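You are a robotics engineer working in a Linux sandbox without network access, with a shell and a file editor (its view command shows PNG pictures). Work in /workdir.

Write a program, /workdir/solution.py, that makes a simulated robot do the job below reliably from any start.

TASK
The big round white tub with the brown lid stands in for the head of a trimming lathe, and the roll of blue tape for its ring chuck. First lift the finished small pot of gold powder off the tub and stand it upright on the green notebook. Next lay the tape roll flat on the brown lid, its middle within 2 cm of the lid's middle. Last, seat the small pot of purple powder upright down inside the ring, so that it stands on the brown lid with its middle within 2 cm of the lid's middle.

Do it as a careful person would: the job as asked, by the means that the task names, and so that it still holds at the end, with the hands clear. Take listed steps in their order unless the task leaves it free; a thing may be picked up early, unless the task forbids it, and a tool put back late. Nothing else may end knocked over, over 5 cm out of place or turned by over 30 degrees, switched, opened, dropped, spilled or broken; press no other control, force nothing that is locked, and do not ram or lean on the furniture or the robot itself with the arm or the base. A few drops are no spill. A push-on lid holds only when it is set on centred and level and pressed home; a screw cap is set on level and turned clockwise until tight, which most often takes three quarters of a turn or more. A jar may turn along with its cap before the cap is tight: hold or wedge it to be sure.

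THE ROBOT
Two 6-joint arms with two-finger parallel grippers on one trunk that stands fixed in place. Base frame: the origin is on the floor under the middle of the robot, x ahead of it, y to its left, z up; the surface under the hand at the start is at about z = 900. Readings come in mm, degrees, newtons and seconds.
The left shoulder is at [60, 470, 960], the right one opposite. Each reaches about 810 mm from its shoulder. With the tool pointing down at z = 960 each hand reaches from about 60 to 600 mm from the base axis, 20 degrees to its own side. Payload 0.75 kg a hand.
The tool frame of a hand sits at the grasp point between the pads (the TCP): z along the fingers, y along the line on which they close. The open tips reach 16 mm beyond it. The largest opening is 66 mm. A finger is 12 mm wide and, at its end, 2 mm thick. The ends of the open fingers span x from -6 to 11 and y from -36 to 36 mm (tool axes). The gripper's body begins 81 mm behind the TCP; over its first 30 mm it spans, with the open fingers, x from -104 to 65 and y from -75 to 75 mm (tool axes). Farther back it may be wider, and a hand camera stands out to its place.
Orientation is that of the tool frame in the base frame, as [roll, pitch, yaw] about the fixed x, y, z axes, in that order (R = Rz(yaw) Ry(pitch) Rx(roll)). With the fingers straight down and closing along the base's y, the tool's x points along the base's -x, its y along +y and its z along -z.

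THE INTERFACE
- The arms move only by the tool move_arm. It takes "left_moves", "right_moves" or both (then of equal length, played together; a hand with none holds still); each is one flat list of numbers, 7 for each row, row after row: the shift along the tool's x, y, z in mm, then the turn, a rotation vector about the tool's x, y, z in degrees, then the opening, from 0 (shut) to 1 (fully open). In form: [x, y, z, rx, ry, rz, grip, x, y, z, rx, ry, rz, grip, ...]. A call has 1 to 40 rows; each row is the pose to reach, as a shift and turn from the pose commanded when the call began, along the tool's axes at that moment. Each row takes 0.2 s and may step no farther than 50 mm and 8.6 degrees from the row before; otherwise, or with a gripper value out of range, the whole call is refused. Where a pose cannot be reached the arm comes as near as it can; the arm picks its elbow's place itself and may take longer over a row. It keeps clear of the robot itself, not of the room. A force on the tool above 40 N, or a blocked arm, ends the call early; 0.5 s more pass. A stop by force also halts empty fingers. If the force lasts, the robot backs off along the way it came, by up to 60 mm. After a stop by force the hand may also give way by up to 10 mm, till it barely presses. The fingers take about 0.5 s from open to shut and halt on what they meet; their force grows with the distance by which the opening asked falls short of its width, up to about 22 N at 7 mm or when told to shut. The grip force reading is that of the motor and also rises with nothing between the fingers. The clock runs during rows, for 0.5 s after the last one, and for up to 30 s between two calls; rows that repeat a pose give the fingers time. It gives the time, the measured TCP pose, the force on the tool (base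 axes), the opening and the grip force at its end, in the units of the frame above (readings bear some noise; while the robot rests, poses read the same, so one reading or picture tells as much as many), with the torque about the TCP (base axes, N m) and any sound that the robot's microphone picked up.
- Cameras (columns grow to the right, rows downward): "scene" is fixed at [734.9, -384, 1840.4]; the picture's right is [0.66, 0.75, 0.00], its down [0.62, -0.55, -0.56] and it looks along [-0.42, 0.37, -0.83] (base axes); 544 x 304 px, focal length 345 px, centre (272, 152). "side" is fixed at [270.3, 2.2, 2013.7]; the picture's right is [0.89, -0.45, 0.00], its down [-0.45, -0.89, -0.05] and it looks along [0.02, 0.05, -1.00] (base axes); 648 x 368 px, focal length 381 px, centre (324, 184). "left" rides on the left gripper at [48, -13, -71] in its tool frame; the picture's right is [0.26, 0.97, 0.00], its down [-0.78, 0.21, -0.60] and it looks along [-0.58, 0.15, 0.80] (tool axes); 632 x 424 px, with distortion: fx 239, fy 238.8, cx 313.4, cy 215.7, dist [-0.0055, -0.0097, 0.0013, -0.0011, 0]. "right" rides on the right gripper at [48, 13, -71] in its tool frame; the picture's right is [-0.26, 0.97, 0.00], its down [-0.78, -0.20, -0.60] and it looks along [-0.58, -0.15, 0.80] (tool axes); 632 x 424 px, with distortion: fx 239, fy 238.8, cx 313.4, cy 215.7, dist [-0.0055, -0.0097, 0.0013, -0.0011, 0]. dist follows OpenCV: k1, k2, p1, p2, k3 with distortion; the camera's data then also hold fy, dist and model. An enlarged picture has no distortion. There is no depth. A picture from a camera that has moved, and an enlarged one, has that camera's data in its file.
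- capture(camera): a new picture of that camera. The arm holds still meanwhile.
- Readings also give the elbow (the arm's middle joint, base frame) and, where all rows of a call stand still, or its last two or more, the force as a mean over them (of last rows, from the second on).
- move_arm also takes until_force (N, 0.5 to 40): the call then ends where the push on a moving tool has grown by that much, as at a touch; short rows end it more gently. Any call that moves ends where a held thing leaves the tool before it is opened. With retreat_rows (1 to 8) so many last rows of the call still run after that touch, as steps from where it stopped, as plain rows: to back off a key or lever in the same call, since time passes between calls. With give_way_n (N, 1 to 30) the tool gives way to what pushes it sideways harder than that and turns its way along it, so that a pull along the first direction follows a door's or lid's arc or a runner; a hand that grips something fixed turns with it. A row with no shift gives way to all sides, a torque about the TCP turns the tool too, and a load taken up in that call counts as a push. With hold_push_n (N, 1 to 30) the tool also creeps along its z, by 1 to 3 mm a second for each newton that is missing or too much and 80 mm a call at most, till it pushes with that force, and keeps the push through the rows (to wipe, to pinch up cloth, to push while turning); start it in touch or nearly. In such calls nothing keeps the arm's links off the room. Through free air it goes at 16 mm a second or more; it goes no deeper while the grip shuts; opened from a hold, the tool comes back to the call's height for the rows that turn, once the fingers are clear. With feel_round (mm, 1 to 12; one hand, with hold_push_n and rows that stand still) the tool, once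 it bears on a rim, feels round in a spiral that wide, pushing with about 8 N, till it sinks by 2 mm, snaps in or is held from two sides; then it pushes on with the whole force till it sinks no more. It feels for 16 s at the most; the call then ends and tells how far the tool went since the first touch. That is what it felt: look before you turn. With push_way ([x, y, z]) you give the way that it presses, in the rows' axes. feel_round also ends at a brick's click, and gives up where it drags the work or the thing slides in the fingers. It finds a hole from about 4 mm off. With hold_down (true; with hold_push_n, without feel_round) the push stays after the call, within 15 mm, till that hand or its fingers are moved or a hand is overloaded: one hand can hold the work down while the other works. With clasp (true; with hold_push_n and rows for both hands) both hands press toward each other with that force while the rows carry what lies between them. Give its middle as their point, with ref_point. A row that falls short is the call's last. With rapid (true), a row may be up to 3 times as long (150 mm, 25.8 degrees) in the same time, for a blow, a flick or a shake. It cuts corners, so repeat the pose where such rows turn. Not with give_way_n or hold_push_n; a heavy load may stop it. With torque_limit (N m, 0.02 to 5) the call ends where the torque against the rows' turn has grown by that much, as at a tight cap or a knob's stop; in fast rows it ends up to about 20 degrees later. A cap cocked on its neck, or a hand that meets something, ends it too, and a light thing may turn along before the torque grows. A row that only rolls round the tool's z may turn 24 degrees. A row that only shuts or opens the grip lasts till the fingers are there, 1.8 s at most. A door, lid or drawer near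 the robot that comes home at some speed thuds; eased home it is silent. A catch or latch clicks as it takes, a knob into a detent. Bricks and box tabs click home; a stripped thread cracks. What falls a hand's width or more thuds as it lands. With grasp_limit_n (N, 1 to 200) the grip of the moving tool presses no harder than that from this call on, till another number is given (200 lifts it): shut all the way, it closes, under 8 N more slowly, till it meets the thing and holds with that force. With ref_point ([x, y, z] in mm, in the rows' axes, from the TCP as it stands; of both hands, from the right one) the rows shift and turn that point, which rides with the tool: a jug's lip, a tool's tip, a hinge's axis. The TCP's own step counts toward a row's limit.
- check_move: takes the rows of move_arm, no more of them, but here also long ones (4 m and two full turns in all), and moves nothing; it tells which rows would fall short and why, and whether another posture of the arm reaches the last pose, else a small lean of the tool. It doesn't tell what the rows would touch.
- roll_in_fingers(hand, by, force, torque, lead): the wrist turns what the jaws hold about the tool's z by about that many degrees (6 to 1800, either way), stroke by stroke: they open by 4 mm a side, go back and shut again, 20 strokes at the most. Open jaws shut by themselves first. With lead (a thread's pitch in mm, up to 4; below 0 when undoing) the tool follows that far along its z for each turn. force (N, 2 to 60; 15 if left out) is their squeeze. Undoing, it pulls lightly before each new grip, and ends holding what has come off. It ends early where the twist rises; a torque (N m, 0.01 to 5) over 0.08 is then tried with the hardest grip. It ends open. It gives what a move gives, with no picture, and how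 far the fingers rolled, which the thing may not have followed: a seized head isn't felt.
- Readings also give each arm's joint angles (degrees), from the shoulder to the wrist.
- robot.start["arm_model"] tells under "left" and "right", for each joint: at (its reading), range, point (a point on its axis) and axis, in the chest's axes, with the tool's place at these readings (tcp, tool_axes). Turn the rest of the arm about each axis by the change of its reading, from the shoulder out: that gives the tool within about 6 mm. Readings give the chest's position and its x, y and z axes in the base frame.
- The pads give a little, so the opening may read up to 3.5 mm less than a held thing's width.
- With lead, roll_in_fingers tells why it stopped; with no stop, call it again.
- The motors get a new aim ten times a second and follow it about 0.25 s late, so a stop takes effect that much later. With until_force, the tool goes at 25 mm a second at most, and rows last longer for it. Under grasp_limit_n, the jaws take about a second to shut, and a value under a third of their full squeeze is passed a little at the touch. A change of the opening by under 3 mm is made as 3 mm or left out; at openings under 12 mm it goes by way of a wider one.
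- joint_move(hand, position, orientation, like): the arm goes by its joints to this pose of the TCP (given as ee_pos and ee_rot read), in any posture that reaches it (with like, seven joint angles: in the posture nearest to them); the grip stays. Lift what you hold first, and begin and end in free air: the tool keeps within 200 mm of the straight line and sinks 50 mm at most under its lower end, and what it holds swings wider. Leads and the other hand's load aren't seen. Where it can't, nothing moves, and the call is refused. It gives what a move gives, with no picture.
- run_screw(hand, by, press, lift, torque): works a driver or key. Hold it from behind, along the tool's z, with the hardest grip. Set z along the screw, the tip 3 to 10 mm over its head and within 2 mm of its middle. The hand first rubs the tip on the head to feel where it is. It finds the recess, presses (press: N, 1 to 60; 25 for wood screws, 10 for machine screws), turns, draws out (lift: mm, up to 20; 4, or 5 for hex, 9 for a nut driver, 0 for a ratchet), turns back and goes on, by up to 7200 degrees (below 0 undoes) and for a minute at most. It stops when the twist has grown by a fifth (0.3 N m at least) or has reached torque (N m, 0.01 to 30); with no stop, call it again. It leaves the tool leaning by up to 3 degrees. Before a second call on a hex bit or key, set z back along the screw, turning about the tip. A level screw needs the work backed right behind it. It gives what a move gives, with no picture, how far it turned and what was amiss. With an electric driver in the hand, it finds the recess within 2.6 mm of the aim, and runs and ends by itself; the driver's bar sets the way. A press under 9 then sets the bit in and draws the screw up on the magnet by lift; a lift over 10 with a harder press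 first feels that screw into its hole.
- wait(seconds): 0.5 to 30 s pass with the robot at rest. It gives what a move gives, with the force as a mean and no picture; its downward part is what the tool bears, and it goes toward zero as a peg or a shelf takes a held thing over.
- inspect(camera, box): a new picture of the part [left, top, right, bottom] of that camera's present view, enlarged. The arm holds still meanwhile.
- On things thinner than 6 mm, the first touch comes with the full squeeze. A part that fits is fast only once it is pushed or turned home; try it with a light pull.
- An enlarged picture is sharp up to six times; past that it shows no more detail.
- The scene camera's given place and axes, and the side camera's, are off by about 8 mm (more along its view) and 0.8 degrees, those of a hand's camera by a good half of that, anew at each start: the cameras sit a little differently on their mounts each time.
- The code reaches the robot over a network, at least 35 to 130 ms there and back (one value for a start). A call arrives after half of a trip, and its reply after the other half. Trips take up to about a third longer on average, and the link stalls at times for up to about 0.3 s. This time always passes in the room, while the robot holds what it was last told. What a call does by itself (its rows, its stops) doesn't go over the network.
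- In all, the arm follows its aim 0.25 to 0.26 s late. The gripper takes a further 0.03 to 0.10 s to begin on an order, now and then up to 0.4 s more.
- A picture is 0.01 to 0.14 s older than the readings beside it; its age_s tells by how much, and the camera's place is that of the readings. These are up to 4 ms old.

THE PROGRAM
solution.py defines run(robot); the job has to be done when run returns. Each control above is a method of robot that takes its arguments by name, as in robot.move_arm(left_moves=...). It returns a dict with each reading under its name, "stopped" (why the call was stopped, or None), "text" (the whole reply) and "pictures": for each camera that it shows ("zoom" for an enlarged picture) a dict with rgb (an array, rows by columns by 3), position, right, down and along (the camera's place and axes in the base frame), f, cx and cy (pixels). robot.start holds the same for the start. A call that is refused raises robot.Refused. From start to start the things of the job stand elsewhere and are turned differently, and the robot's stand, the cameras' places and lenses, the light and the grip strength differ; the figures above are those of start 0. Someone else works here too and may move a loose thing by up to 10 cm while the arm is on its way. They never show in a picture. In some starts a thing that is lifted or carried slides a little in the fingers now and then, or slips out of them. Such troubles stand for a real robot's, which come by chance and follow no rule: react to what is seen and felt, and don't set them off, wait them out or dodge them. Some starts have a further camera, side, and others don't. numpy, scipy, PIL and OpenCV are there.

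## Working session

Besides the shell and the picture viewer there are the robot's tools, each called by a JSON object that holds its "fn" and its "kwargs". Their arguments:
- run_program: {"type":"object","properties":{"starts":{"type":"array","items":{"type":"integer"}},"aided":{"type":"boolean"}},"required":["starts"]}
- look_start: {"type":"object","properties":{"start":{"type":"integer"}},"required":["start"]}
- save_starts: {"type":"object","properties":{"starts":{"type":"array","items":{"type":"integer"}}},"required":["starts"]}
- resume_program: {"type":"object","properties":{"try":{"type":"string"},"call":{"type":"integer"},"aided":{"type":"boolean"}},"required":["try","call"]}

Start 0 reads:
clock: 0.0
left_ee_pos: [283.3, 213.1, 1137.8]
left_ee_rot: [179.5, -0.4, 179.9]
left_wrist_force: [-0.1, 0.7, 0.2]
left_torque: [0.02, 0.0, -0.04]
left_opening: 65.9
left_grip_force: 0.0
left_joint angles: [49.0, -1.3, 0.0, 76.6, 0.0, 105.4, 48.9]
left_elbow: [94.1, 430.0, 1260.9]
right_ee_pos: [300.3, -470.1, 1158.6]
right_ee_rot: [179.9, -0.4, 179.8]
right_wrist_force: [0.3, -0.2, 0.3]
right_torque: [0.02, -0.04, 0.01]
right_opening: 65.9
right_grip_force: 0.0
right_joint angles: [-0.1, -19.3, 0.0, 90.7, 0.1, 109.0, 0.1]
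right_elbow: [16.9, -469.9, 1262.9]
chest position: [-0.1, 0.1, 959.9]
chest axes: [[1.0, 0.0, 0.0], [0.0, 1.0, 0.0], [0.0, 0.0, 1.0]]
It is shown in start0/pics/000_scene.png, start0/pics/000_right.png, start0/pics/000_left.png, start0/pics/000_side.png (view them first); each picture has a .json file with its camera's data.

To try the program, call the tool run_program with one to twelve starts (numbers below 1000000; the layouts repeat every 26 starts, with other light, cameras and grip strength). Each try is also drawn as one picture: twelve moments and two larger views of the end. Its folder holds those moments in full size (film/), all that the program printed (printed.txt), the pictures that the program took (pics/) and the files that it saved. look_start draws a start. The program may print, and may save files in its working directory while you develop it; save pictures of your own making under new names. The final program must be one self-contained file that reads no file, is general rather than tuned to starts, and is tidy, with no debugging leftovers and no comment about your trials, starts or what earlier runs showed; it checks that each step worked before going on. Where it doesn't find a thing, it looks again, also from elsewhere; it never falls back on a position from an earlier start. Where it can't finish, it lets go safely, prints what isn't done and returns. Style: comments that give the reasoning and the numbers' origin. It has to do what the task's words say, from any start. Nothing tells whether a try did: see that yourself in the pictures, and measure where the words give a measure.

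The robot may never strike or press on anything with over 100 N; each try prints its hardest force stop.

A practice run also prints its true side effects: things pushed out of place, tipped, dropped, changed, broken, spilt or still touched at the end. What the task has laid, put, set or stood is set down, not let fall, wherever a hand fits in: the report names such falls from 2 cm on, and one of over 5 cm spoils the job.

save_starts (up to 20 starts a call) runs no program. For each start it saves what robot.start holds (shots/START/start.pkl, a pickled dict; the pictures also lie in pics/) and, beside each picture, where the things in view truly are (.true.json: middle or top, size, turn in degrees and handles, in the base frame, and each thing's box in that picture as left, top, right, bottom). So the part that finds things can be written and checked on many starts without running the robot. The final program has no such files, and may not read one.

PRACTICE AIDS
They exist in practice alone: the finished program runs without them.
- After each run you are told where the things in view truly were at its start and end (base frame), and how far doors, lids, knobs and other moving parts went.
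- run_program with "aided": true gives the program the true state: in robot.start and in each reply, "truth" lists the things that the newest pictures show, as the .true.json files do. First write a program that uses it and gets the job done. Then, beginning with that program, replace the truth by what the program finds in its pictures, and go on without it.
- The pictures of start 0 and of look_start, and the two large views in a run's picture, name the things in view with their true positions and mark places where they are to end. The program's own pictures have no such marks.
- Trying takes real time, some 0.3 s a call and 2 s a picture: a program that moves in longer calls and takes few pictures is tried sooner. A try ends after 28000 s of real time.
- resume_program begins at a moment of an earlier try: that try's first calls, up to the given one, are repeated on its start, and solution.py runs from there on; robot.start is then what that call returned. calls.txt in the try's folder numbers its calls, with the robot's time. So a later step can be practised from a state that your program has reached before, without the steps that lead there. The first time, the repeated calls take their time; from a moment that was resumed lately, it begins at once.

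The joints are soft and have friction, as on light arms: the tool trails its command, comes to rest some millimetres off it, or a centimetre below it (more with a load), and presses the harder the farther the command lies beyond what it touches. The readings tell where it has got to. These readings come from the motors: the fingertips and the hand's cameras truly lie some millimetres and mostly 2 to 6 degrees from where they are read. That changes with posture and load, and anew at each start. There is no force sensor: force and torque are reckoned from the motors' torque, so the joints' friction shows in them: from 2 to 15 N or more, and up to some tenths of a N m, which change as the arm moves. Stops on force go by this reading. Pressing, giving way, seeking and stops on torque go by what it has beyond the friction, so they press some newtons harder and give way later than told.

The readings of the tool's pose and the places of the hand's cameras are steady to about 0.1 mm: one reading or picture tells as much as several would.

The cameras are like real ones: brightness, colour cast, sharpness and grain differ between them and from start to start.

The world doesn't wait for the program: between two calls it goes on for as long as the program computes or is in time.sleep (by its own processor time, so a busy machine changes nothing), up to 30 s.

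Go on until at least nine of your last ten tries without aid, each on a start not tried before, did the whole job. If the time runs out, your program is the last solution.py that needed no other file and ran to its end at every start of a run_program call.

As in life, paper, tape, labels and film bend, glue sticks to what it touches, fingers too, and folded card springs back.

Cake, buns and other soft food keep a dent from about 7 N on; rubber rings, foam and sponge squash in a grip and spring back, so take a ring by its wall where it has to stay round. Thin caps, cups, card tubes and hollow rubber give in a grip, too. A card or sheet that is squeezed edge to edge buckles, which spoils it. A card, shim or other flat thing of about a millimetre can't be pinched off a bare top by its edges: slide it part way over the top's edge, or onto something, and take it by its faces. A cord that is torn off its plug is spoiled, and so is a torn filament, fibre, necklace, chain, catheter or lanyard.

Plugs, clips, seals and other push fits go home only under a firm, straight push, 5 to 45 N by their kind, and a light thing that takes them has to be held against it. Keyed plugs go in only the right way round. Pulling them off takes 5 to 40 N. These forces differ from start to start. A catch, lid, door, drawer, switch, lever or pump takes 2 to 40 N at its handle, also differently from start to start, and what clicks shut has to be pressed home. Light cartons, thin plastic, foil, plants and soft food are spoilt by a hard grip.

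```bash
cd /workdir; ls -laR . | head -60; cat start0/pics/*.json; python3 -V; nproc; free -g
```

```text
.:
total 16
drwxr-xr-x  4 agent agent 4096 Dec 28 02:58 .
drwxr-xr-x 22 root  root  4096 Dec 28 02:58 ..
drwxr-xr-x  2 agent agent 4096 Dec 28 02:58 pics
drwxr-xr-x  3 agent agent 4096 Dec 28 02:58 start0

./pics:
total 8
drwxr-xr-x 2 agent agent 4096 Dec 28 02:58 .
drwxr-xr-x 4 agent agent 4096 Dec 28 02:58 ..

./start0:
total 12
drwxr-xr-x 3 agent agent 4096 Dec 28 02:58 .
drwxr-xr-x 4 agent agent 4096 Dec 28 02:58 ..
drwxr-xr-x 2 agent agent 4096 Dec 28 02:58 pics

./start0/pics:
total 1384
drwxr-xr-x 2 agent agent   4096 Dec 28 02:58 .
drwxr-xr-x 3 agent agent   4096 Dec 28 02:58 ..
-rw-r--r-- 1 agent agent    276 Jan  1  1970 000_left.json
-rw-r--r-- 1 agent agent 397531 Jan  1  1970 000_left.png
-rw-r--r-- 1 agent agent    277 Jan  1  1970 000_right.json
-rw-r--r-- 1 agent agent 364690 Jan  1  1970 000_right.png
-rw-r--r-- 1 agent agent    196 Jan  1  1970 000_scene.json
-rw-r--r-- 1 agent agent 217985 Jan  1  1970 000_scene.png
-rw-r--r-- 1 agent agent    193 Jan  1  1970 000_side.json
-rw-r--r-- 1 agent agent 398123 Jan  1  1970 000_side.png
{"position": [235.4, 200.3, 1210.0], "right": [-0.2555, 0.9667, 0.0122], "down": [0.7806, 0.1989, 0.5925], "along": [0.5704, 0.1609, -0.8054], "f": 239.0, "cx": 313.4, "cy": 215.7, "fy": 238.8, "dist": [-0.0055, -0.0097, 0.0013, -0.0011, 0], "model": "radial", "age_s": 0.035}{"position": [252.8, -456.3, 1229.6], "right": [0.2582, 0.9661, 0.0006], "down": [0.7793, -0.2087, 0.5909], "along": [0.571, -0.1521, -0.8067], "f": 239.0, "cx": 313.4, "cy": 215.7, "fy": 238.8, "dist": [-0.0055, -0.0097, 0.0013, -0.0011, 0], "model": "radial", "age_s": 0.036}{"position": [734.9, -384.0, 1840.4], "right": [0.6585, 0.7526, 0.0], "down":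 [0.6246, -0.5465, -0.5578], "along": [-0.4198, 0.3673, -0.8299], "f": 345.3, "cx": 272.0, "cy": 152.0, "age_s": 0.081}{"position": [270.3, 2.2, 2013.7], "right": [0.8917, -0.4526, 0.0], "down": [-0.452, -0.8905, -0.0525], "along": [0.0238, 0.0468, -0.9986], "f": 381.4, "cx": 324.0, "cy": 184.0, "age_s": 0.066}Python 3.13.15
2
               total        used        free      shared  buff/cache   available
Mem:               3           0           3           0           0           3
Swap:              0           0           0
```

View /workdir/start0/pics/000_scene.png

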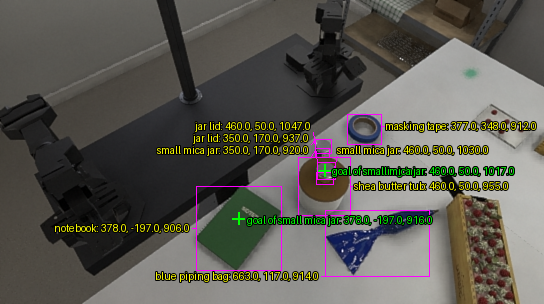

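View /workdir/start0/pics/000_right.png

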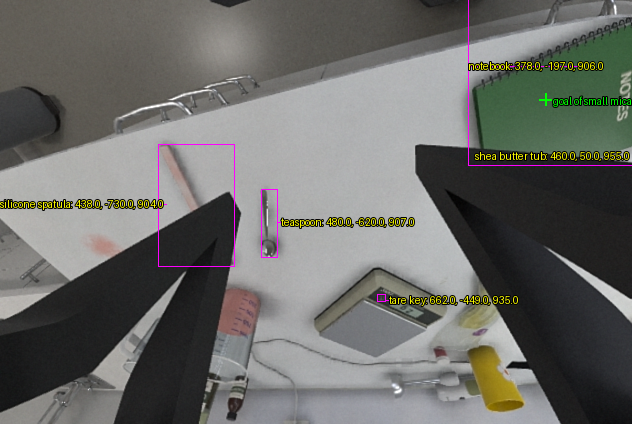

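View /workdir/start0/pics/000_left.png

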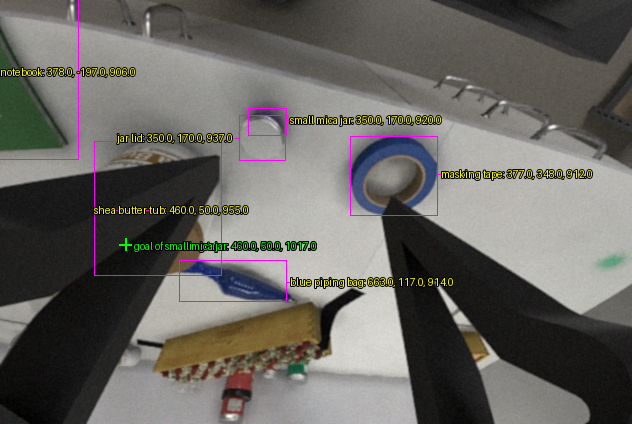

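View /workdir/start0/pics/000_side.png

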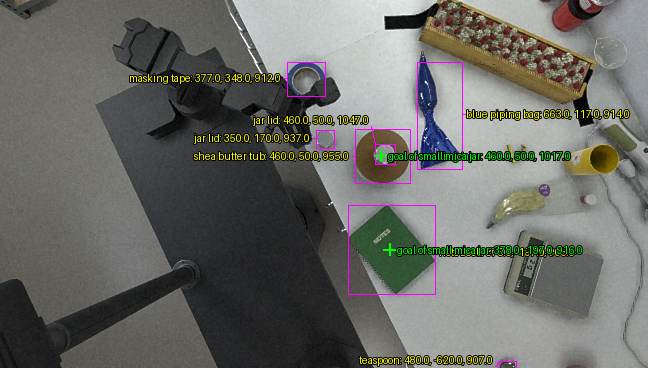

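{"fn": "save_starts", "kwargs": {"starts": [0,1,2,3,4,5,6,7,8,9,10,11,12,13,14,15,16,17,18,19]}}

```text
shots/0: start.pkl, pics/000_scene.true.json, pics/000_right.true.json, pics/000_left.true.json, pics/000_side.true.json
shots/1: start.pkl, pics/000_scene.true.json, pics/000_right.true.json, pics/000_left.true.json, pics/000_side.true.json
shots/2: start.pkl, pics/000_scene.true.json, pics/000_right.true.json, pics/000_left.true.json, pics/000_side.true.json
shots/3: start.pkl, pics/000_scene.true.json, pics/000_right.true.json, pics/000_left.true.json, pics/000_side.true.json
shots/4: start.pkl, pics/000_scene.true.json, pics/000_right.true.json, pics/000_left.true.json, pics/000_side.true.json
shots/5: start.pkl, pics/000_scene.true.json, pics/000_right.true.json, pics/000_left.true.json, pics/000_side.true.json
shots/6: start.pkl, pics/000_scene.true.json, pics/000_right.true.json, pics/000_left.true.json, pics/000_side.true.json
shots/7: start.pkl, pics/000_scene.true.json, pics/000_right.true.json, pics/000_left.true.json, pics/000_side.true.json
shots/8: start.pkl, pics/000_scene.true.json, pics/000_right.true.json, pics/000_left.true.json, pics/000_side.true.json
shots/9: start.pkl, pics/000_scene.true.json, pics/000_right.true.json, pics/000_left.true.json, pics/000_side.true.json
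shots/10: start.pkl, pics/000_scene.true.json, pics/000_right.true.json, pics/000_left.true.json, pics/000_side.true.json
shots/11: start.pkl, pics/000_scene.true.json, pics/000_right.true.json, pics/000_left.true.json, pics/000_side.true.json
shots/12: start.pkl, pics/000_scene.true.json, pics/000_right.true.json, pics/000_left.true.json, pics/000_side.true.json
shots/13: start.pkl, pics/000_scene.true.json, pics/000_right.true.json, pics/000_left.true.json, pics/000_side.true.json
shots/14: start.pkl, pics/000_scene.true.json, pics/000_right.true.json, pics/000_left.true.json, pics/000_side.true.json
shots/15: start.pkl, pics/000_scene.true.json, pics/000_right.true.json, pics/000_left.true.json, pics/000_side.true.json
shots/16: start.pkl, pics/000_scene.true.json, pics/000_right.true.json, pics/000_left.true.json, pics/000_side.true.json
shots/17: start.pkl, pics/000_scene.true.json, pics/000_right.true.json, pics/000_left.true.json, pics/000_side.true.json
shots/18: start.pkl, pics/000_scene.true.json, pics/000_right.true.json, pics/000_left.true.json, pics/000_side.true.json
shots/19: start.pkl, pics/000_scene.true.json, pics/000_right.true.json, pics/000_left.true.json, pics/000_side.true.json
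```

{"fn": "save_starts", "kwargs": {"starts": [20,21,22,23,24,25,26,27,28,29,30,31,32,33,34,35,36,37,38,39]}}

```text
shots/20: start.pkl, pics/000_scene.true.json, pics/000_right.true.json, pics/000_left.true.json, pics/000_side.true.json
shots/21: start.pkl, pics/000_scene.true.json, pics/000_right.true.json, pics/000_left.true.json, pics/000_side.true.json
shots/22: start.pkl, pics/000_scene.true.json, pics/000_right.true.json, pics/000_left.true.json, pics/000_side.true.json
shots/23: start.pkl, pics/000_scene.true.json, pics/000_right.true.json, pics/000_left.true.json, pics/000_side.true.json
shots/24: start.pkl, pics/000_scene.true.json, pics/000_right.true.json, pics/000_left.true.json, pics/000_side.true.json
shots/25: start.pkl, pics/000_scene.true.json, pics/000_right.true.json, pics/000_left.true.json, pics/000_side.true.json
shots/26: start.pkl, pics/000_scene.true.json, pics/000_right.true.json, pics/000_left.true.json, pics/000_side.true.json
shots/27: start.pkl, pics/000_scene.true.json, pics/000_right.true.json, pics/000_left.true.json, pics/000_side.true.json
shots/28: start.pkl, pics/000_scene.true.json, pics/000_right.true.json, pics/000_left.true.json, pics/000_side.true.json
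shots/29: start.pkl, pics/000_scene.true.json, pics/000_right.true.json, pics/000_left.true.json, pics/000_side.true.json
shots/30: start.pkl, pics/000_scene.true.json, pics/000_right.true.json, pics/000_left.true.json, pics/000_side.true.json
shots/31: start.pkl, pics/000_scene.true.json, pics/000_right.true.json, pics/000_left.true.json, pics/000_side.true.json
shots/32: start.pkl, pics/000_scene.true.json, pics/000_right.true.json, pics/000_left.true.json, pics/000_side.true.json
shots/33: start.pkl, pics/000_scene.true.json, pics/000_right.true.json, pics/000_left.true.json, pics/000_side.true.json
shots/34: start.pkl, pics/000_scene.true.json, pics/000_right.true.json, pics/000_left.true.json, pics/000_side.true.json
shots/35: start.pkl, pics/000_scene.true.json, pics/000_right.true.json, pics/000_left.true.json, pics/000_side.true.json
shots/36: start.pkl, pics/000_scene.true.json, pics/000_right.true.json, pics/000_left.true.json, pics/000_side.true.json
shots/37: start.pkl, pics/000_scene.true.json, pics/000_right.true.json, pics/000_left.true.json, pics/000_side.true.json
shots/38: start.pkl, pics/000_scene.true.json, pics/000_right.true.json, pics/000_left.true.json, pics/000_side.true.json
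shots/39: start.pkl, pics/000_scene.true.json, pics/000_right.true.json, pics/000_left.true.json, pics/000_side.true.json
```

```bash
cd /workdir; ls -R shots/0; for c in scene left right side; do cat shots/0/pics/000_$c.true.json; echo; done; python3 -c "
import pickle,pprint
s=pickle.load(open('shots/0/start.pkl','rb'))
for k,v in s.items():
    if k=='pictures':
        for c,p in v.items(): print(c,{a:(b.shape if a=='rgb' else b) for a,b in p.items()})
    else: print(k, v)
"; python3 -c "import cv2,scipy,numpy;print(cv2.__version__,scipy.__version__,numpy.__version__)"; pip list 2>/dev/null
```

```text
shots/0:
pics
start.pkl

shots/0/pics:
000_left.json
000_left.png
000_left.true.json
000_right.json
000_right.png
000_right.true.json
000_scene.json
000_scene.png
000_scene.true.json
000_side.json
000_side.png
000_side.true.json
{"time_s": 0.0, "things": [{"name": "small mica jar", "centre": [460.0, 50.0, 1030.0], "size": [48.0, 48.0, 41.0], "yaw": -90.0, "tilt": 0, "foot_top_z": [1010.0, 1051.0], "box": [316, 172, 333, 184]}, {"name": "notebook", "centre": [378.0, -197.0, 906.0], "size": [155.0, 210.0, 13.0], "yaw": 14.0, "tilt": 0, "foot_top_z": [900.0, 913.0], "box": [196, 186, 281, 270]}, {"name": "masking tape", "centre": [377.0, 348.0, 912.0], "size": [112.0, 112.0, 25.0], "yaw": -137.0, "tilt": 0, "foot_top_z": [900.0, 925.0], "box": [347, 114, 381, 144]}, {"name": "shea butter tub", "centre": [460.0, 50.0, 955.0], "size": [144.0, 144.0, 110.0], "yaw": -90.0, "tilt": 0, "foot_top_z": [900.0, 1010.0], "box": [298, 157, 350, 215]}, {"name": "small mica jar", "centre": [350.0, 170.0, 920.0], "size": [48.0, 48.0, 41.0], "yaw": 90.0, "tilt": 0, "foot_top_z": [900.0, 941.0], "box": [315, 148, 329, 157]}, {"name": "jar lid", "centre": [350.0, 170.0, 937.0], "size":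 [51.0, 51.0, 12.0], "yaw": 90.0, "tilt": 0, "foot_top_z": [932.0, 943.0], "box": [315, 139, 331, 153]}, {"name": "jar lid", "centre": [460.0, 50.0, 1047.0], "size": [51.0, 51.0, 12.0], "yaw": -90.0, "tilt": 0, "foot_top_z": [1042.0, 1053.0], "box": [317, 162, 335, 179]}, {"name": "teaspoon", "centre": [480.0, -620.0, 907.0], "size": [140.0, 29.0, 14.0], "yaw": -15.0, "tilt": 0, "foot_top_z": [900.0, 914.0], "handles": [[461.0, -615.0, 907.0]]}, {"name": "silicone spatula", "centre": [438.0, -730.0, 904.0], "size": [245.0, 44.0, 8.0], "yaw": -6.0, "tilt": 0, "foot_top_z": [900.0, 908.0]}, {"name": "tare key", "centre": [662.0, -449.0, 935.0], "handles": [[662.0, -449.0, 936.0]], "moves": "slides", "axis": [0.0, 0.0, -1.0], "now": -0.0, "shut_open": [0.0, 2.0]}, {"name": "blue piping bag", "centre": [663.0, 117.0, 914.0], "corners": [[715.0, 245.0, 912.0], [704.0, 249.0, 914.0], [585.0, -29.0, 909.0], [661.0, -20.0, 909.0]], "top_z": 942.0, "box": [325, 210, 429, 276]}]}
{"time_s": 0.0, "things": [{"name": "small mica jar", "centre": [460.0, 50.0, 1030.0], "size": [48.0, 48.0, 41.0], "yaw": -90.0, "tilt": 0, "foot_top_z": [1010.0, 1051.0]}, {"name": "notebook", "centre": [378.0, -197.0, 906.0], "size": [155.0, 210.0, 13.0], "yaw": 14.0, "tilt": 0, "foot_top_z": [900.0, 913.0], "box": [-69, -16, 78, 159]}, {"name": "masking tape", "centre": [377.0, 348.0, 912.0], "size": [112.0, 112.0, 25.0], "yaw": -137.0, "tilt": 0, "foot_top_z": [900.0, 925.0], "box": [350, 136, 437, 215]}, {"name": "shea butter tub", "centre": [460.0, 50.0, 955.0], "size": [144.0, 144.0, 110.0], "yaw": -90.0, "tilt": 0, "foot_top_z": [900.0, 1010.0], "box": [94, 141, 221, 275]}, {"name": "small mica jar", "centre": [350.0, 170.0, 920.0], "size": [48.0, 48.0, 41.0], "yaw": 90.0, "tilt": 0, "foot_top_z":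 [900.0, 941.0], "box": [248, 108, 286, 135]}, {"name": "jar lid", "centre": [350.0, 170.0, 937.0], "size": [51.0, 51.0, 12.0], "yaw": 90.0, "tilt": 0, "foot_top_z": [932.0, 943.0], "box": [239, 115, 285, 160]}, {"name": "jar lid", "centre": [460.0, 50.0, 1047.0], "size": [51.0, 51.0, 12.0], "yaw": -90.0, "tilt": 0, "foot_top_z": [1042.0, 1053.0]}, {"name": "teaspoon", "centre": [480.0, -620.0, 907.0], "size": [140.0, 29.0, 14.0], "yaw": -15.0, "tilt": 0, "foot_top_z": [900.0, 914.0], "handles": [[461.0, -615.0, 907.0]]}, {"name": "silicone spatula", "centre": [438.0, -730.0, 904.0], "size": [245.0, 44.0, 8.0], "yaw": -6.0, "tilt": 0, "foot_top_z": [900.0, 908.0]}, {"name": "tare key", "centre": [662.0, -449.0, 935.0], "handles": [[662.0, -449.0, 936.0]], "moves": "slides", "axis": [0.0, 0.0, -1.0], "now": -0.0, "shut_open": [0.0, 2.0]}, {"name": "blue piping bag", "centre": [663.0, 117.0, 914.0], "corners": [[715.0, 245.0, 912.0], [704.0, 249.0, 914.0], [585.0, -29.0, 909.0], [661.0, -20.0, 909.0]], "top_z": 942.0, "box": [179, 260, 286, 301]}]}
{"time_s": 0.0, "things": [{"name": "small mica jar", "centre": [460.0, 50.0, 1030.0], "size": [48.0, 48.0, 41.0], "yaw": -90.0, "tilt": 0, "foot_top_z": [1010.0, 1051.0]}, {"name": "notebook", "centre": [378.0, -197.0, 906.0], "size": [155.0, 210.0, 13.0], "yaw": 14.0, "tilt": 0, "foot_top_z": [900.0, 913.0], "box": [468, -32, 691, 165]}, {"name": "masking tape", "centre": [377.0, 348.0, 912.0], "size": [112.0, 112.0, 25.0], "yaw": -137.0, "tilt": 0, "foot_top_z": [900.0, 925.0]}, {"name": "shea butter tub", "centre": [460.0, 50.0, 955.0], "size": [144.0, 144.0, 110.0], "yaw": -90.0, "tilt": 0, "foot_top_z": [900.0, 1010.0], "box": [679, 138, 692, 174]}, {"name": "small mica jar", "centre": [350.0, 170.0, 920.0], "size": [48.0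, 48.0, 41.0], "yaw": 90.0, "tilt": 0, "foot_top_z": [900.0, 941.0]}, {"name": "jar lid", "centre": [350.0, 170.0, 937.0], "size": [51.0, 51.0, 12.0], "yaw": 90.0, "tilt": 0, "foot_top_z": [932.0, 943.0]}, {"name": "jar lid", "centre": [460.0, 50.0, 1047.0], "size": [51.0, 51.0, 12.0], "yaw": -90.0, "tilt": 0, "foot_top_z": [1042.0, 1053.0]}, {"name": "teaspoon", "centre": [480.0, -620.0, 907.0], "size": [140.0, 29.0, 14.0], "yaw": -15.0, "tilt": 0, "foot_top_z": [900.0, 914.0], "handles": [[461.0, -615.0, 907.0]], "box": [261, 189, 277, 257]}, {"name": "silicone spatula", "centre": [438.0, -730.0, 904.0], "size": [245.0, 44.0, 8.0], "yaw": -6.0, "tilt": 0, "foot_top_z": [900.0, 908.0], "box": [158, 144, 234, 266]}, {"name": "tare key", "centre": [662.0, -449.0, 935.0], "handles": [[662.0, -449.0, 936.0]], "moves": "slides", "axis": [0.0, 0.0, -1.0], "now": -0.0, "shut_open": [0.0, 2.0], "box": [377, 294, 385, 301]}, {"name": "blue piping bag", "centre": [663.0, 117.0, 914.0], "corners": [[715.0, 245.0, 912.0], [704.0, 249.0, 914.0], [585.0, -29.0, 909.0], [661.0, -20.0, 909.0]], "top_z": 942.0}]}
{"time_s": 0.0, "things": [{"name": "small mica jar", "centre": [460.0, 50.0, 1030.0], "size": [48.0, 48.0, 41.0], "yaw": -90.0, "tilt": 0, "foot_top_z": [1010.0, 1051.0]}, {"name": "notebook", "centre": [378.0, -197.0, 906.0], "size": [155.0, 210.0, 13.0], "yaw": 14.0, "tilt": 0, "foot_top_z": [900.0, 913.0], "box": [348, 205, 435, 294]}, {"name": "masking tape", "centre": [377.0, 348.0, 912.0], "size": [112.0, 112.0, 25.0], "yaw": -137.0, "tilt": 0, "foot_top_z": [900.0, 925.0], "box": [287, 62, 325, 96]}, {"name": "shea butter tub", "centre": [460.0, 50.0, 955.0], "size": [144.0, 144.0, 110.0], "yaw": -90.0, "tilt": 0, "foot_top_z": [900.0, 1010.0], "box": [355, 129, 410, 183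]}, {"name": "small mica jar", "centre": [350.0, 170.0, 920.0], "size": [48.0, 48.0, 41.0], "yaw": 90.0, "tilt": 0, "foot_top_z": [900.0, 941.0]}, {"name": "jar lid", "centre": [350.0, 170.0, 937.0], "size": [51.0, 51.0, 12.0], "yaw": 90.0, "tilt": 0, "foot_top_z": [932.0, 943.0], "box": [316, 130, 334, 148]}, {"name": "jar lid", "centre": [460.0, 50.0, 1047.0], "size": [51.0, 51.0, 12.0], "yaw": -90.0, "tilt": 0, "foot_top_z": [1042.0, 1053.0], "box": [375, 144, 395, 164]}, {"name": "teaspoon", "centre": [480.0, -620.0, 907.0], "size": [140.0, 29.0, 14.0], "yaw": -15.0, "tilt": 0, "foot_top_z": [900.0, 914.0], "handles": [[461.0, -615.0, 907.0]], "box": [499, 361, 516, 368]}, {"name": "silicone spatula", "centre": [438.0, -730.0, 904.0], "size": [245.0, 44.0, 8.0], "yaw": -6.0, "tilt": 0, "foot_top_z": [900.0, 908.0]}, {"name": "tare key", "centre": [662.0, -449.0, 935.0], "handles": [[662.0, -449.0, 936.0]], "moves": "slides", "axis": [0.0, 0.0, -1.0], "now": -0.0, "shut_open": [0.0, 2.0]}, {"name": "blue piping bag", "centre": [663.0, 117.0, 914.0], "corners": [[715.0, 245.0, 912.0], [704.0, 249.0, 914.0], [585.0, -29.0, 909.0], [661.0, -20.0, 909.0]], "top_z": 942.0, "box": [417, 62, 462, 169]}]}
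stopped None
text clock: 0.0
left_ee_pos: [283.3, 213.1, 1137.8]
left_ee_rot: [179.5, -0.4, 179.9]
left_wrist_force: [-0.1, 0.7, 0.2]
left_torque: [0.02, 0.0, -0.04]
left_opening: 65.9
left_grip_force: 0.0
left_joint angles: [49.0, -1.3, 0.0, 76.6, 0.0, 105.4, 48.9]
left_elbow: [94.1, 430.0, 1260.9]
right_ee_pos: [300.3, -470.1, 1158.6]
right_ee_rot: [179.9, -0.4, 179.8]
right_wrist_force: [0.3, -0.2, 0.3]
right_torque: [0.02, -0.04, 0.01]
right_opening: 65.9
right_grip_force: 0.0
right_joint angles: [-0.1, -19.3, 0.0, 90.7, 0.1, 109.0, 0.1]
right_elbow: [16.9, -469.9, 1262.9]
chest position: [-0.1, 0.1, 959.9]
chest axes: [[1.0, 0.0, 0.0], [0.0, 1.0, 0.0], [0.0, 0.0, 1.0]]
clock 0.0
left_ee_pos [283.3, 213.1, 1137.8]
left_ee_rot [179.5, -0.4, 179.9]
left_wrist_force [-0.1, 0.7, 0.2]
left_torque [0.02, 0.0, -0.04]
left_opening 65.9
left_grip_force 0.0
left_joint angles [49.0, -1.3, 0.0, 76.6, 0.0, 105.4, 48.9]
left_elbow [94.1, 430.0, 1260.9]
right_ee_pos [300.3, -470.1, 1158.6]
right_ee_rot [179.9, -0.4, 179.8]
right_wrist_force [0.3, -0.2, 0.3]
right_torque [0.02, -0.04, 0.01]
right_opening 65.9
right_grip_force 0.0
right_joint angles [-0.1, -19.3, 0.0, 90.7, 0.1, 109.0, 0.1]
right_elbow [16.9, -469.9, 1262.9]
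chest position [-0.1, 0.1, 959.9]
chest axes [[1.0, 0.0, 0.0], [0.0, 1.0, 0.0], [0.0, 0.0, 1.0]]
scene {'position': array([ 734.9, -384. , 1840.4]), 'right': array([0.6585, 0.7526, 0.    ]), 'down': array([ 0.6246, -0.5465, -0.5578]), 'along': array([-0.4198,  0.3673, -0.8299]), 'f': 345.3, 'cx': 272.0, 'cy': 152.0, 'age_s': 0.081, 'rgb': (304, 544, 3)}
right {'position': array([ 252.8, -456.3, 1229.6]), 'right': array([2.582e-01, 9.661e-01, 6.000e-04]), 'down': array([ 0.7793, -0.2087,  0.5909]), 'along': array([ 0.571 , -0.1521, -0.8067]), 'f': 239.0, 'cx': 313.4, 'cy': 215.7, 'fy': 238.8, 'dist': array([-0.0055, -0.0097,  0.0013, -0.0011,  0.    ]), 'model': 'radial', 'age_s': 0.036, 'rgb': (424, 632, 3)}
left {'position': array([ 235.4,  200.3, 1210. ]), 'right': array([-0.2555,  0.9667,  0.0122]), 'down': array([0.7806, 0.1989, 0.5925]), 'along': array([ 0.5704,  0.1609, -0.8054]), 'f': 239.0, 'cx': 313.4, 'cy': 215.7, 'fy': 238.8, 'dist': array([-0.0055, -0.0097,  0.0013, -0.0011,  0.    ]), 'model': 'radial', 'age_s': 0.035, 'rgb': (424, 632, 3)}
side {'position': array([ 270.3,    2.2, 2013.7]), 'right': array([ 0.8917, -0.4526,  0.    ]), 'down': array([-0.452 , -0.8905, -0.0525]), 'along': array([ 0.0238,  0.0468, -0.9986]), 'f': 381.4, 'cx': 324.0, 'cy': 184.0, 'age_s': 0.066, 'rgb': (368, 648, 3)}
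arm_model {'left': {'at': [49.0, -1.33, 0.0, 76.62, 0.0, 105.41, 48.89], 'range': [[-175.0, 175.0], [-104.0, 70.0], [0.0, 0.0], [2.0, 178.0], [-175.0, 175.0], [-105.0, 126.0], [-175.0, 175.0]], 'point': [[60.0, 470.0, -48.0], [60.0, 470.0, 0.0], [60.0, 470.0, 0.0], [94.5, 430.3, 301.3], [221.4, 284.4, 352.1], [284.8, 211.4, 377.5], [284.0, 212.3, 272.8]], 'axis': [[0.0, 0.0, -1.0], [0.7547, 0.6561, 0.0], [0.0, 0.0, 0.0], [0.7547, 0.6561, 0.0], [-0.6346, 0.7299, -0.254], [0.7547, 0.6561, 0.0001], [0.0079, -0.0092, 0.9999]], 'slides': [False, False, False, False, False, False, False], 'tcp': [283.3, 213.2, 177.8], 'tool_axes': [[-1.0, 0.0011, 0.0071], [0.0012, 1.0, 0.0091], [-0.0071, 0.0092, -0.9999]]}, 'right': {'at': [-0.06, -19.27, 0.0, 90.71, 0.06, 108.96, 0.09], 'range': [[-175.0, 175.0], [-104.0, 70.0], [0.0, 0.0], [2.0, 178.0], [-175.0, 175.0], [-105.0, 126.0], [-175.0, 175.0]], 'point': [[60.0, -470.0, -48.1], [60.0, -470.0, 0.0], [60.0, -470.0, 0.0], [17.2, -470.0, 302.8], [206.8, -470.2, 366.5], [301.6, -470.3, 398.3], [300.9, -470.1, 293.6]], 'axis': [[0.0, 0.0, 1.0], [0.0011, 1.0, 0.0], [0.0, 0.0, 0.0], [0.0011, 1.0, 0.0], [0.948, -0.001, 0.3183], [0.0007, 1.0, 0.0011], [-0.007, 0.0011, -1.0]], 'slides': [False, False, False, False, False, False, False], 'tcp': [300.3, -470.0, 198.6], 'tool_axes': [[-1.0, 0.003, 0.0063], [0.003, 1.0, 0.001], [-0.0062, 0.0011, -1.0]]}}
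4.12.0 1.16.1 2.3.5
```

```bash
cd /workdir; cat > summ.py <<'E'
import pickle,json,sys
import numpy as np
for i in range(40):
    s=pickle.load(open(f'shots/{i}/start.pkl','rb'))
    t=json.load(open(f'shots/{i}/pics/000_scene.true.json'))['things']
    o=[]
    for x in t:
        if x['name'] in('small mica jar','notebook','masking tape','shea butter tub'):
            o.append(f"{x['name'][:4]}{[int(v) for v in x['centre']]}{[int(v) for v in x['size']] if i<3 else ''}"+(f"y{x['yaw']:.0f}" if x['name']=='notebook' else ''))
    print(i,list(s['pictures']),' '.join(o), 'L',s['left_ee_pos'],'R',s['right_ee_pos'], np.round(s['pictures']['scene']['position']), s['chest position'], len(t))
E
python3 summ.py
cat > mont.py <<'E'
import pickle,sys,cv2,numpy as np
cam=sys.argv[1]; ids=[int(a) for a in sys.argv[3:]]
ims=[]
for i in ids:
    s=pickle.load(open(f'shots/{i}/start.pkl','rb'))
    if cam not in s['pictures']: continue
    im=s['pictures'][cam]['rgb'][:,:,::-1].copy()
    cv2.putText(im,str(i),(5,20),0,0.7,(0,255,255),2)
    ims.append(im)
h=max(i.shape[0] for i in ims);w=max(i.shape[1] for i in ims)
n=3
M=np.zeros((h*((len(ims)+n-1)//n),w*n,3),np.uint8)
for k,im in enumerate(ims): M[k//n*h:k//n*h+im.shape[0],k%n*w:k%n*w+im.shape[1]]=im
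cv2.imwrite(sys.argv[2],M)
E
python3 mont.py scene /tmp/m1.png 0 1 2 3 4 5 6 7 8 9 10 11; python3 mont.py scene /tmp/m2.png 12 13 14 15 16 17 18 19 20 21 22 23
```

```text
0 ['scene', 'right', 'left', 'side'] smal[460, 50, 1030][48, 48, 41] note[378, -197, 906][155, 210, 13]y14 mask[377, 348, 912][112, 112, 25] shea[460, 50, 955][144, 144, 110] smal[350, 170, 920][48, 48, 41] L [283.3, 213.1, 1137.8] R [300.3, -470.1, 1158.6] [ 735. -384. 1840.] [-0.1, 0.1, 959.9] 11
1 ['scene', 'right', 'left', 'side'] smal[410, 0, 1030][48, 48, 41] note[406, -226, 906][155, 210, 13]y-167 mask[420, 295, 912][112, 112, 25] shea[410, 0, 955][144, 144, 110] smal[300, 120, 920][48, 48, 41] L [258.8, 131.7, 1137.6] R [273.9, -93.5, 1137.8] [1025. -153. 1597.] [-0.0, -0.0, 959.9] 8
2 ['scene', 'right', 'left', 'side'] smal[410, 50, 1030][48, 48, 41] note[367, -210, 906][155, 210, 13]y75 mask[386, 344, 912][112, 112, 25] shea[410, 50, 955][144, 144, 110] smal[300, 170, 920][48, 48, 41] L [305.4, 178.9, 1137.9] R [282.8, -66.5, 1137.3] [ 514.  701. 1643.] [-0.1, 0.2, 960.1] 9
3 ['scene', 'right', 'left', 'side'] smal[460, -50, 1030] note[464, -220, 906]y92 mask[517, 112, 912] shea[460, -50, 955] smal[350, 70, 920] L [276.0, 89.9, 1137.3] R [309.7, -171.9, 1137.8] [ 613.  365. 1718.] [-0.0, 0.1, 960.1] 7
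4 ['scene', 'right', 'left', 'side'] smal[460, 50, 1030] note[460, -242, 906]y-142 mask[359, 287, 912] shea[460, 50, 955] smal[350, 170, 920] L [308.7, 174.0, 1137.8] R [276.5, -86.7, 1137.7] [ 710. -529. 1749.] [0.0, 0.0, 959.9] 8
5 ['scene', 'right', 'left', 'side'] smal[410, 0, 1030] note[387, -270, 906]y129 mask[378, 291, 912] shea[410, 0, 955] smal[300, 120, 920] L [257.6, 133.6, 1137.7] R [271.9, -102.3, 1137.3] [ 740.  581. 1619.] [0.2, -0.1, 959.8] 8
6 ['scene', 'right', 'left', 'side'] smal[410, 0, 1030] note[351, -223, 906]y15 mask[328, 311, 912] shea[410, 0, 955] smal[300, 120, 920] L [311.4, 169.0, 1137.8] R [278.2, -82.1, 1136.6] [ 322. -726. 1562.] [-0.2, -0.1, 960.0] 9
7 ['scene', 'right', 'left', 'side'] smal[410, 0, 1030] note[400, -196, 906]y99 mask[431, 334, 912] shea[410, 0, 955] smal[300, 120, 920] L [256.9, 135.0, 1137.6] R [283.3, -62.4, 1137.1] [ 759.  792. 1969.] [0.0, 0.1, 960.0] 8
8 ['scene', 'right', 'left', 'side'] smal[410, 0, 1030] note[365, -264, 906]y-146 mask[499, 267, 912] shea[410, 0, 955] smal[300, 120, 920] L [266.5, 115.7, 1137.6] R [269.8, -106.6, 1137.3] [ 629.  464. 1752.] [0.0, 0.1, 960.0] 8
9 ['scene', 'right', 'left', 'side'] smal[410, 0, 1030] note[407, -242, 906]y-125 mask[404, 171, 912] shea[410, 0, 955] smal[300, 120, 920] L [308.6, 174.6, 1138.1] R [263.2, -121.4, 1137.3] [ 774.  337. 1691.] [0.1, -0.0, 959.9] 9
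10 ['scene', 'right', 'left', 'side'] smal[410, -50, 1030] note[388, -390, 906]y-178 mask[426, 268, 912] shea[410, -50, 955] smal[300, 70, 920] L [279.1, 80.1, 1137.5] R [263.8, -120.0, 1137.3] [ 752. -431. 1824.] [0.1, -0.1, 960.0] 8
11 ['scene', 'right', 'left', 'side'] smal[460, 50, 1030] note[390, -169, 906]y-142 mask[419, 348, 912] shea[460, 50, 955] smal[350, 170, 920] L [280.8, 216.6, 1138.5] R [285.0, -57.9, 1136.4] [ 746.  379. 1805.] [-0.1, 0.1, 960.0] 8
12 ['scene', 'right', 'left', 'side'] smal[460, 0, 1030] note[431, -241, 906]y140 mask[371, 252, 912] shea[460, 0, 955] smal[350, 120, 920] L [260.6, 128.4, 1137.3] R [273.4, -97.9, 1137.7] [ 874.  -72. 1806.] [-0.0, 0.1, 960.1] 7
13 ['scene', 'right', 'left', 'side'] smal[410, 50, 1030] note[342, -202, 906]y56 mask[360, 367, 912] shea[410, 50, 955] smal[300, 170, 920] L [273.4, 225.5, 1138.7] R [300.4, -469.8, 1158.4] [ 586. -547. 1793.] [-0.1, -0.1, 960.0] 11
14 ['scene', 'right', 'left', 'side'] smal[410, 0, 1030] note[304, -213, 906]y-4 mask[384, 348, 912] shea[410, 0, 955] smal[300, 120, 920] L [292.3, 200.6, 1138.0] R [284.5, -57.2, 1136.7] [  350. -1369.  1876.] [0.2, 0.1, 960.0] 9
15 ['scene', 'right', 'left', 'side'] smal[410, 0, 1030] note[415, -225, 906]y-78 mask[394, 230, 912] shea[410, 0, 955] smal[300, 120, 920] L [272.0, 102.6, 1137.8] R [274.0, -95.3, 1137.6] [ 776.  280. 1758.] [0.2, 0.1, 960.1] 8
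16 ['scene', 'right', 'left', 'side'] smal[460, -50, 1030] note[461, -390, 906]y38 mask[488, 196, 912] shea[460, -50, 955] smal[350, 70, 920] L [270.3, 105.8, 1137.3] R [259.2, -129.9, 1137.3] [ 779.  346. 1764.] [0.0, 0.0, 960.0] 7
17 ['scene', 'right', 'left', 'side'] smal[460, 50, 1030] note[380, -169, 906]y31 mask[396, 377, 912] shea[460, 50, 955] smal[350, 170, 920] L [278.1, 219.9, 1138.1] R [300.4, -470.7, 1158.2] [ 410. -568. 1832.] [-0.0, 0.1, 960.1] 10
18 ['scene', 'right', 'left', 'side'] smal[460, -50, 1030] note[436, -310, 906]y128 mask[348, 202, 912] shea[460, -50, 955] smal[350, 70, 920] L [265.6, 117.2, 1137.9] R [260.8, -127.0, 1137.9] [ 900. -108. 1797.] [-0.0, -0.1, 960.1] 7
19 ['scene', 'right', 'left', 'side'] smal[460, 0, 1030] note[377, -338, 906]y86 mask[497, 301, 912] shea[460, 0, 955] smal[350, 120, 920] L [260.6, 127.6, 1137.7] R [277.5, -85.7, 1137.6] [ 626.  719. 1521.] [-0.0, -0.1, 960.1] 7
20 ['scene', 'right', 'left', 'side'] smal[410, 50, 1030] note[373, -289, 906]y-81 mask[373, 287, 912] shea[410, 50, 955] smal[300, 170, 920] L [312.4, 167.9, 1138.1] R [273.8, -96.0, 1137.2] [ 698.  565. 1631.] [-0.0, 0.1, 959.8] 10
21 ['scene', 'right', 'left', 'side'] smal[460, -50, 1030] note[455, -392, 906]y-48 mask[439, 275, 912] shea[460, -50, 955] smal[350, 70, 920] L [272.1, 100.0, 1158.5] R [242.6, -667.3, 1130.0] [ 588. -856. 1755.] [-0.1, 0.1, 960.1] 9
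22 ['scene', 'right', 'left', 'side'] smal[410, 0, 1030] note[335, -196, 906]y-77 mask[311, 242, 912] shea[410, 0, 955] smal[300, 120, 920] L [262.6, 123.2, 1137.6] R [283.1, -65.3, 1136.6] [ 800.  446. 1586.] [-0.0, -0.1, 960.0] 8
23 ['scene', 'right', 'left', 'side'] smal[410, 0, 1030] note[371, -275, 906]y30 mask[474, 301, 912] shea[410, 0, 955] smal[300, 120, 920] L [261.8, 125.6, 1158.0] R [266.7, -113.9, 1137.2] [ 853.   94. 1809.] [0.1, -0.0, 959.9] 8
24 ['scene', 'right', 'left', 'side'] smal[410, -50, 1030] note[326, -315, 906]y-76 mask[431, 158, 912] shea[410, -50, 955] smal[300, 70, 920] L [274.6, 95.1, 1137.1] R [300.8, -187.5, 1138.5] [ 872.  522. 1928.] [-0.0, -0.1, 959.8] 9
25 ['scene', 'right', 'left', 'side'] smal[410, 0, 1030] note[360, -251, 906]y-35 mask[334, 324, 912] shea[410, 0, 955] smal[300, 120, 920] L [260.9, 125.6, 1138.1] R [267.7, -112.7, 1137.9] [ 841.  809. 1903.] [-0.2, -0.0, 960.1] 8
26 ['scene', 'right', 'left', 'side'] smal[460, 50, 1030] note[378, -197, 906]y14 mask[377, 348, 912] shea[460, 50, 955] smal[350, 170, 920] L [300.1, 189.4, 1137.6] R [282.9, -66.3, 1137.3] [ 651.  665. 1640.] [0.1, 0.1, 960.0] 8
27 ['scene', 'right', 'left', 'side'] smal[410, 0, 1030] note[406, -226, 906]y-167 mask[420, 295, 912] shea[410, 0, 955] smal[300, 120, 920] L [265.8, 116.6, 1137.4] R [278.2, -81.7, 1137.4] [1000.  166. 1630.] [0.1, -0.0, 960.2] 8
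28 ['scene', 'right', 'left', 'side'] smal[410, 50, 1030] note[367, -210, 906]y75 mask[386, 344, 912] shea[410, 50, 955] smal[300, 170, 920] L [280.6, 216.5, 1138.8] R [282.8, -66.1, 1137.3] [ 521.  560. 1775.] [-0.1, -0.0, 959.9] 9
29 ['scene', 'right', 'left', 'side'] smal[460, -50, 1030] note[464, -220, 906]y92 mask[517, 112, 912] shea[460, -50, 955] smal[350, 70, 920] L [278.1, 83.7, 1137.0] R [305.7, -178.3, 1138.4] [ 348.  771. 1866.] [-0.0, -0.1, 960.0] 7
30 ['scene', 'right', 'left', 'side'] smal[460, 50, 1030] note[460, -242, 906]y-142 mask[359, 287, 912] shea[460, 50, 955] smal[350, 170, 920] L [286.8, 208.4, 1164.0] R [280.3, -75.7, 1137.4] [ 554.  630. 1720.] [0.0, -0.1, 959.9] 7
31 ['scene', 'right', 'left', 'side'] smal[410, 0, 1030] note[387, -270, 906]y129 mask[378, 291, 912] shea[410, 0, 955] smal[300, 120, 920] L [257.8, 133.5, 1137.3] R [268.8, -109.8, 1137.3] [  973. -1212.  2033.] [-0.0, 0.0, 960.0] 8
32 ['scene', 'right', 'left', 'side'] smal[410, 0, 1030] note[351, -223, 906]y15 mask[328, 311, 912] shea[410, 0, 955] smal[300, 120, 920] L [308.9, 174.1, 1137.9] R [272.2, -100.3, 1136.7] [ 736.  651. 2053.] [0.1, -0.2, 959.9] 9
33 ['scene', 'right', 'left', 'side'] smal[410, 0, 1030] note[400, -196, 906]y99 mask[431, 334, 912] shea[410, 0, 955] smal[300, 120, 920] L [264.9, 119.1, 1137.2] R [271.0, -103.2, 1137.6] [ 743.  539. 1691.] [-0.1, 0.0, 960.0] 8
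34 ['scene', 'right', 'left', 'side'] smal[410, 0, 1030] note[365, -264, 906]y-146 mask[499, 267, 912] shea[410, 0, 955] smal[300, 120, 920] L [257.8, 133.6, 1137.8] R [275.0, -92.3, 1136.7] [1004.   47. 1654.] [0.0, -0.2, 959.9] 8
35 ['scene', 'right', 'left', 'side'] smal[410, 0, 1030] note[407, -242, 906]y-125 mask[404, 171, 912] shea[410, 0, 955] smal[300, 120, 920] L [267.4, 113.3, 1158.0] R [261.0, -127.0, 1137.8] [ 680. -441. 1766.] [-0.1, -0.1, 959.9] 8
36 ['scene', 'right', 'left', 'side'] smal[410, -50, 1030] note[388, -390, 906]y-178 mask[426, 268, 912] shea[410, -50, 955] smal[300, 70, 920] L [278.8, 81.1, 1136.8] R [305.6, -179.9, 1137.9] [ 891. -485. 1687.] [-0.2, -0.0, 960.0] 9
37 ['scene', 'right', 'left', 'side'] smal[460, 50, 1030] note[390, -169, 906]y-141 mask[419, 348, 912] shea[460, 50, 955] smal[350, 170, 920] L [291.2, 202.0, 1138.0] R [283.7, -63.3, 1136.0] [ 874.  425. 1687.] [0.2, 0.1, 960.1] 8
38 ['scene', 'right', 'left', 'side'] smal[460, 0, 1030] note[431, -241, 906]y140 mask[371, 252, 912] shea[460, 0, 955] smal[350, 120, 920] L [258.6, 132.1, 1137.6] R [280.2, -76.7, 1137.3] [ 809.  666. 2016.] [0.1, 0.1, 960.1] 7
39 ['scene', 'right', 'left', 'side'] smal[410, 50, 1030] note[342, -202, 906]y56 mask[360, 367, 912] shea[410, 50, 955] smal[300, 170, 920] L [273.1, 226.0, 1138.6] R [300.4, -469.8, 1158.3] [ 595.  441. 1842.] [0.1, 0.1, 959.9] 11
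```

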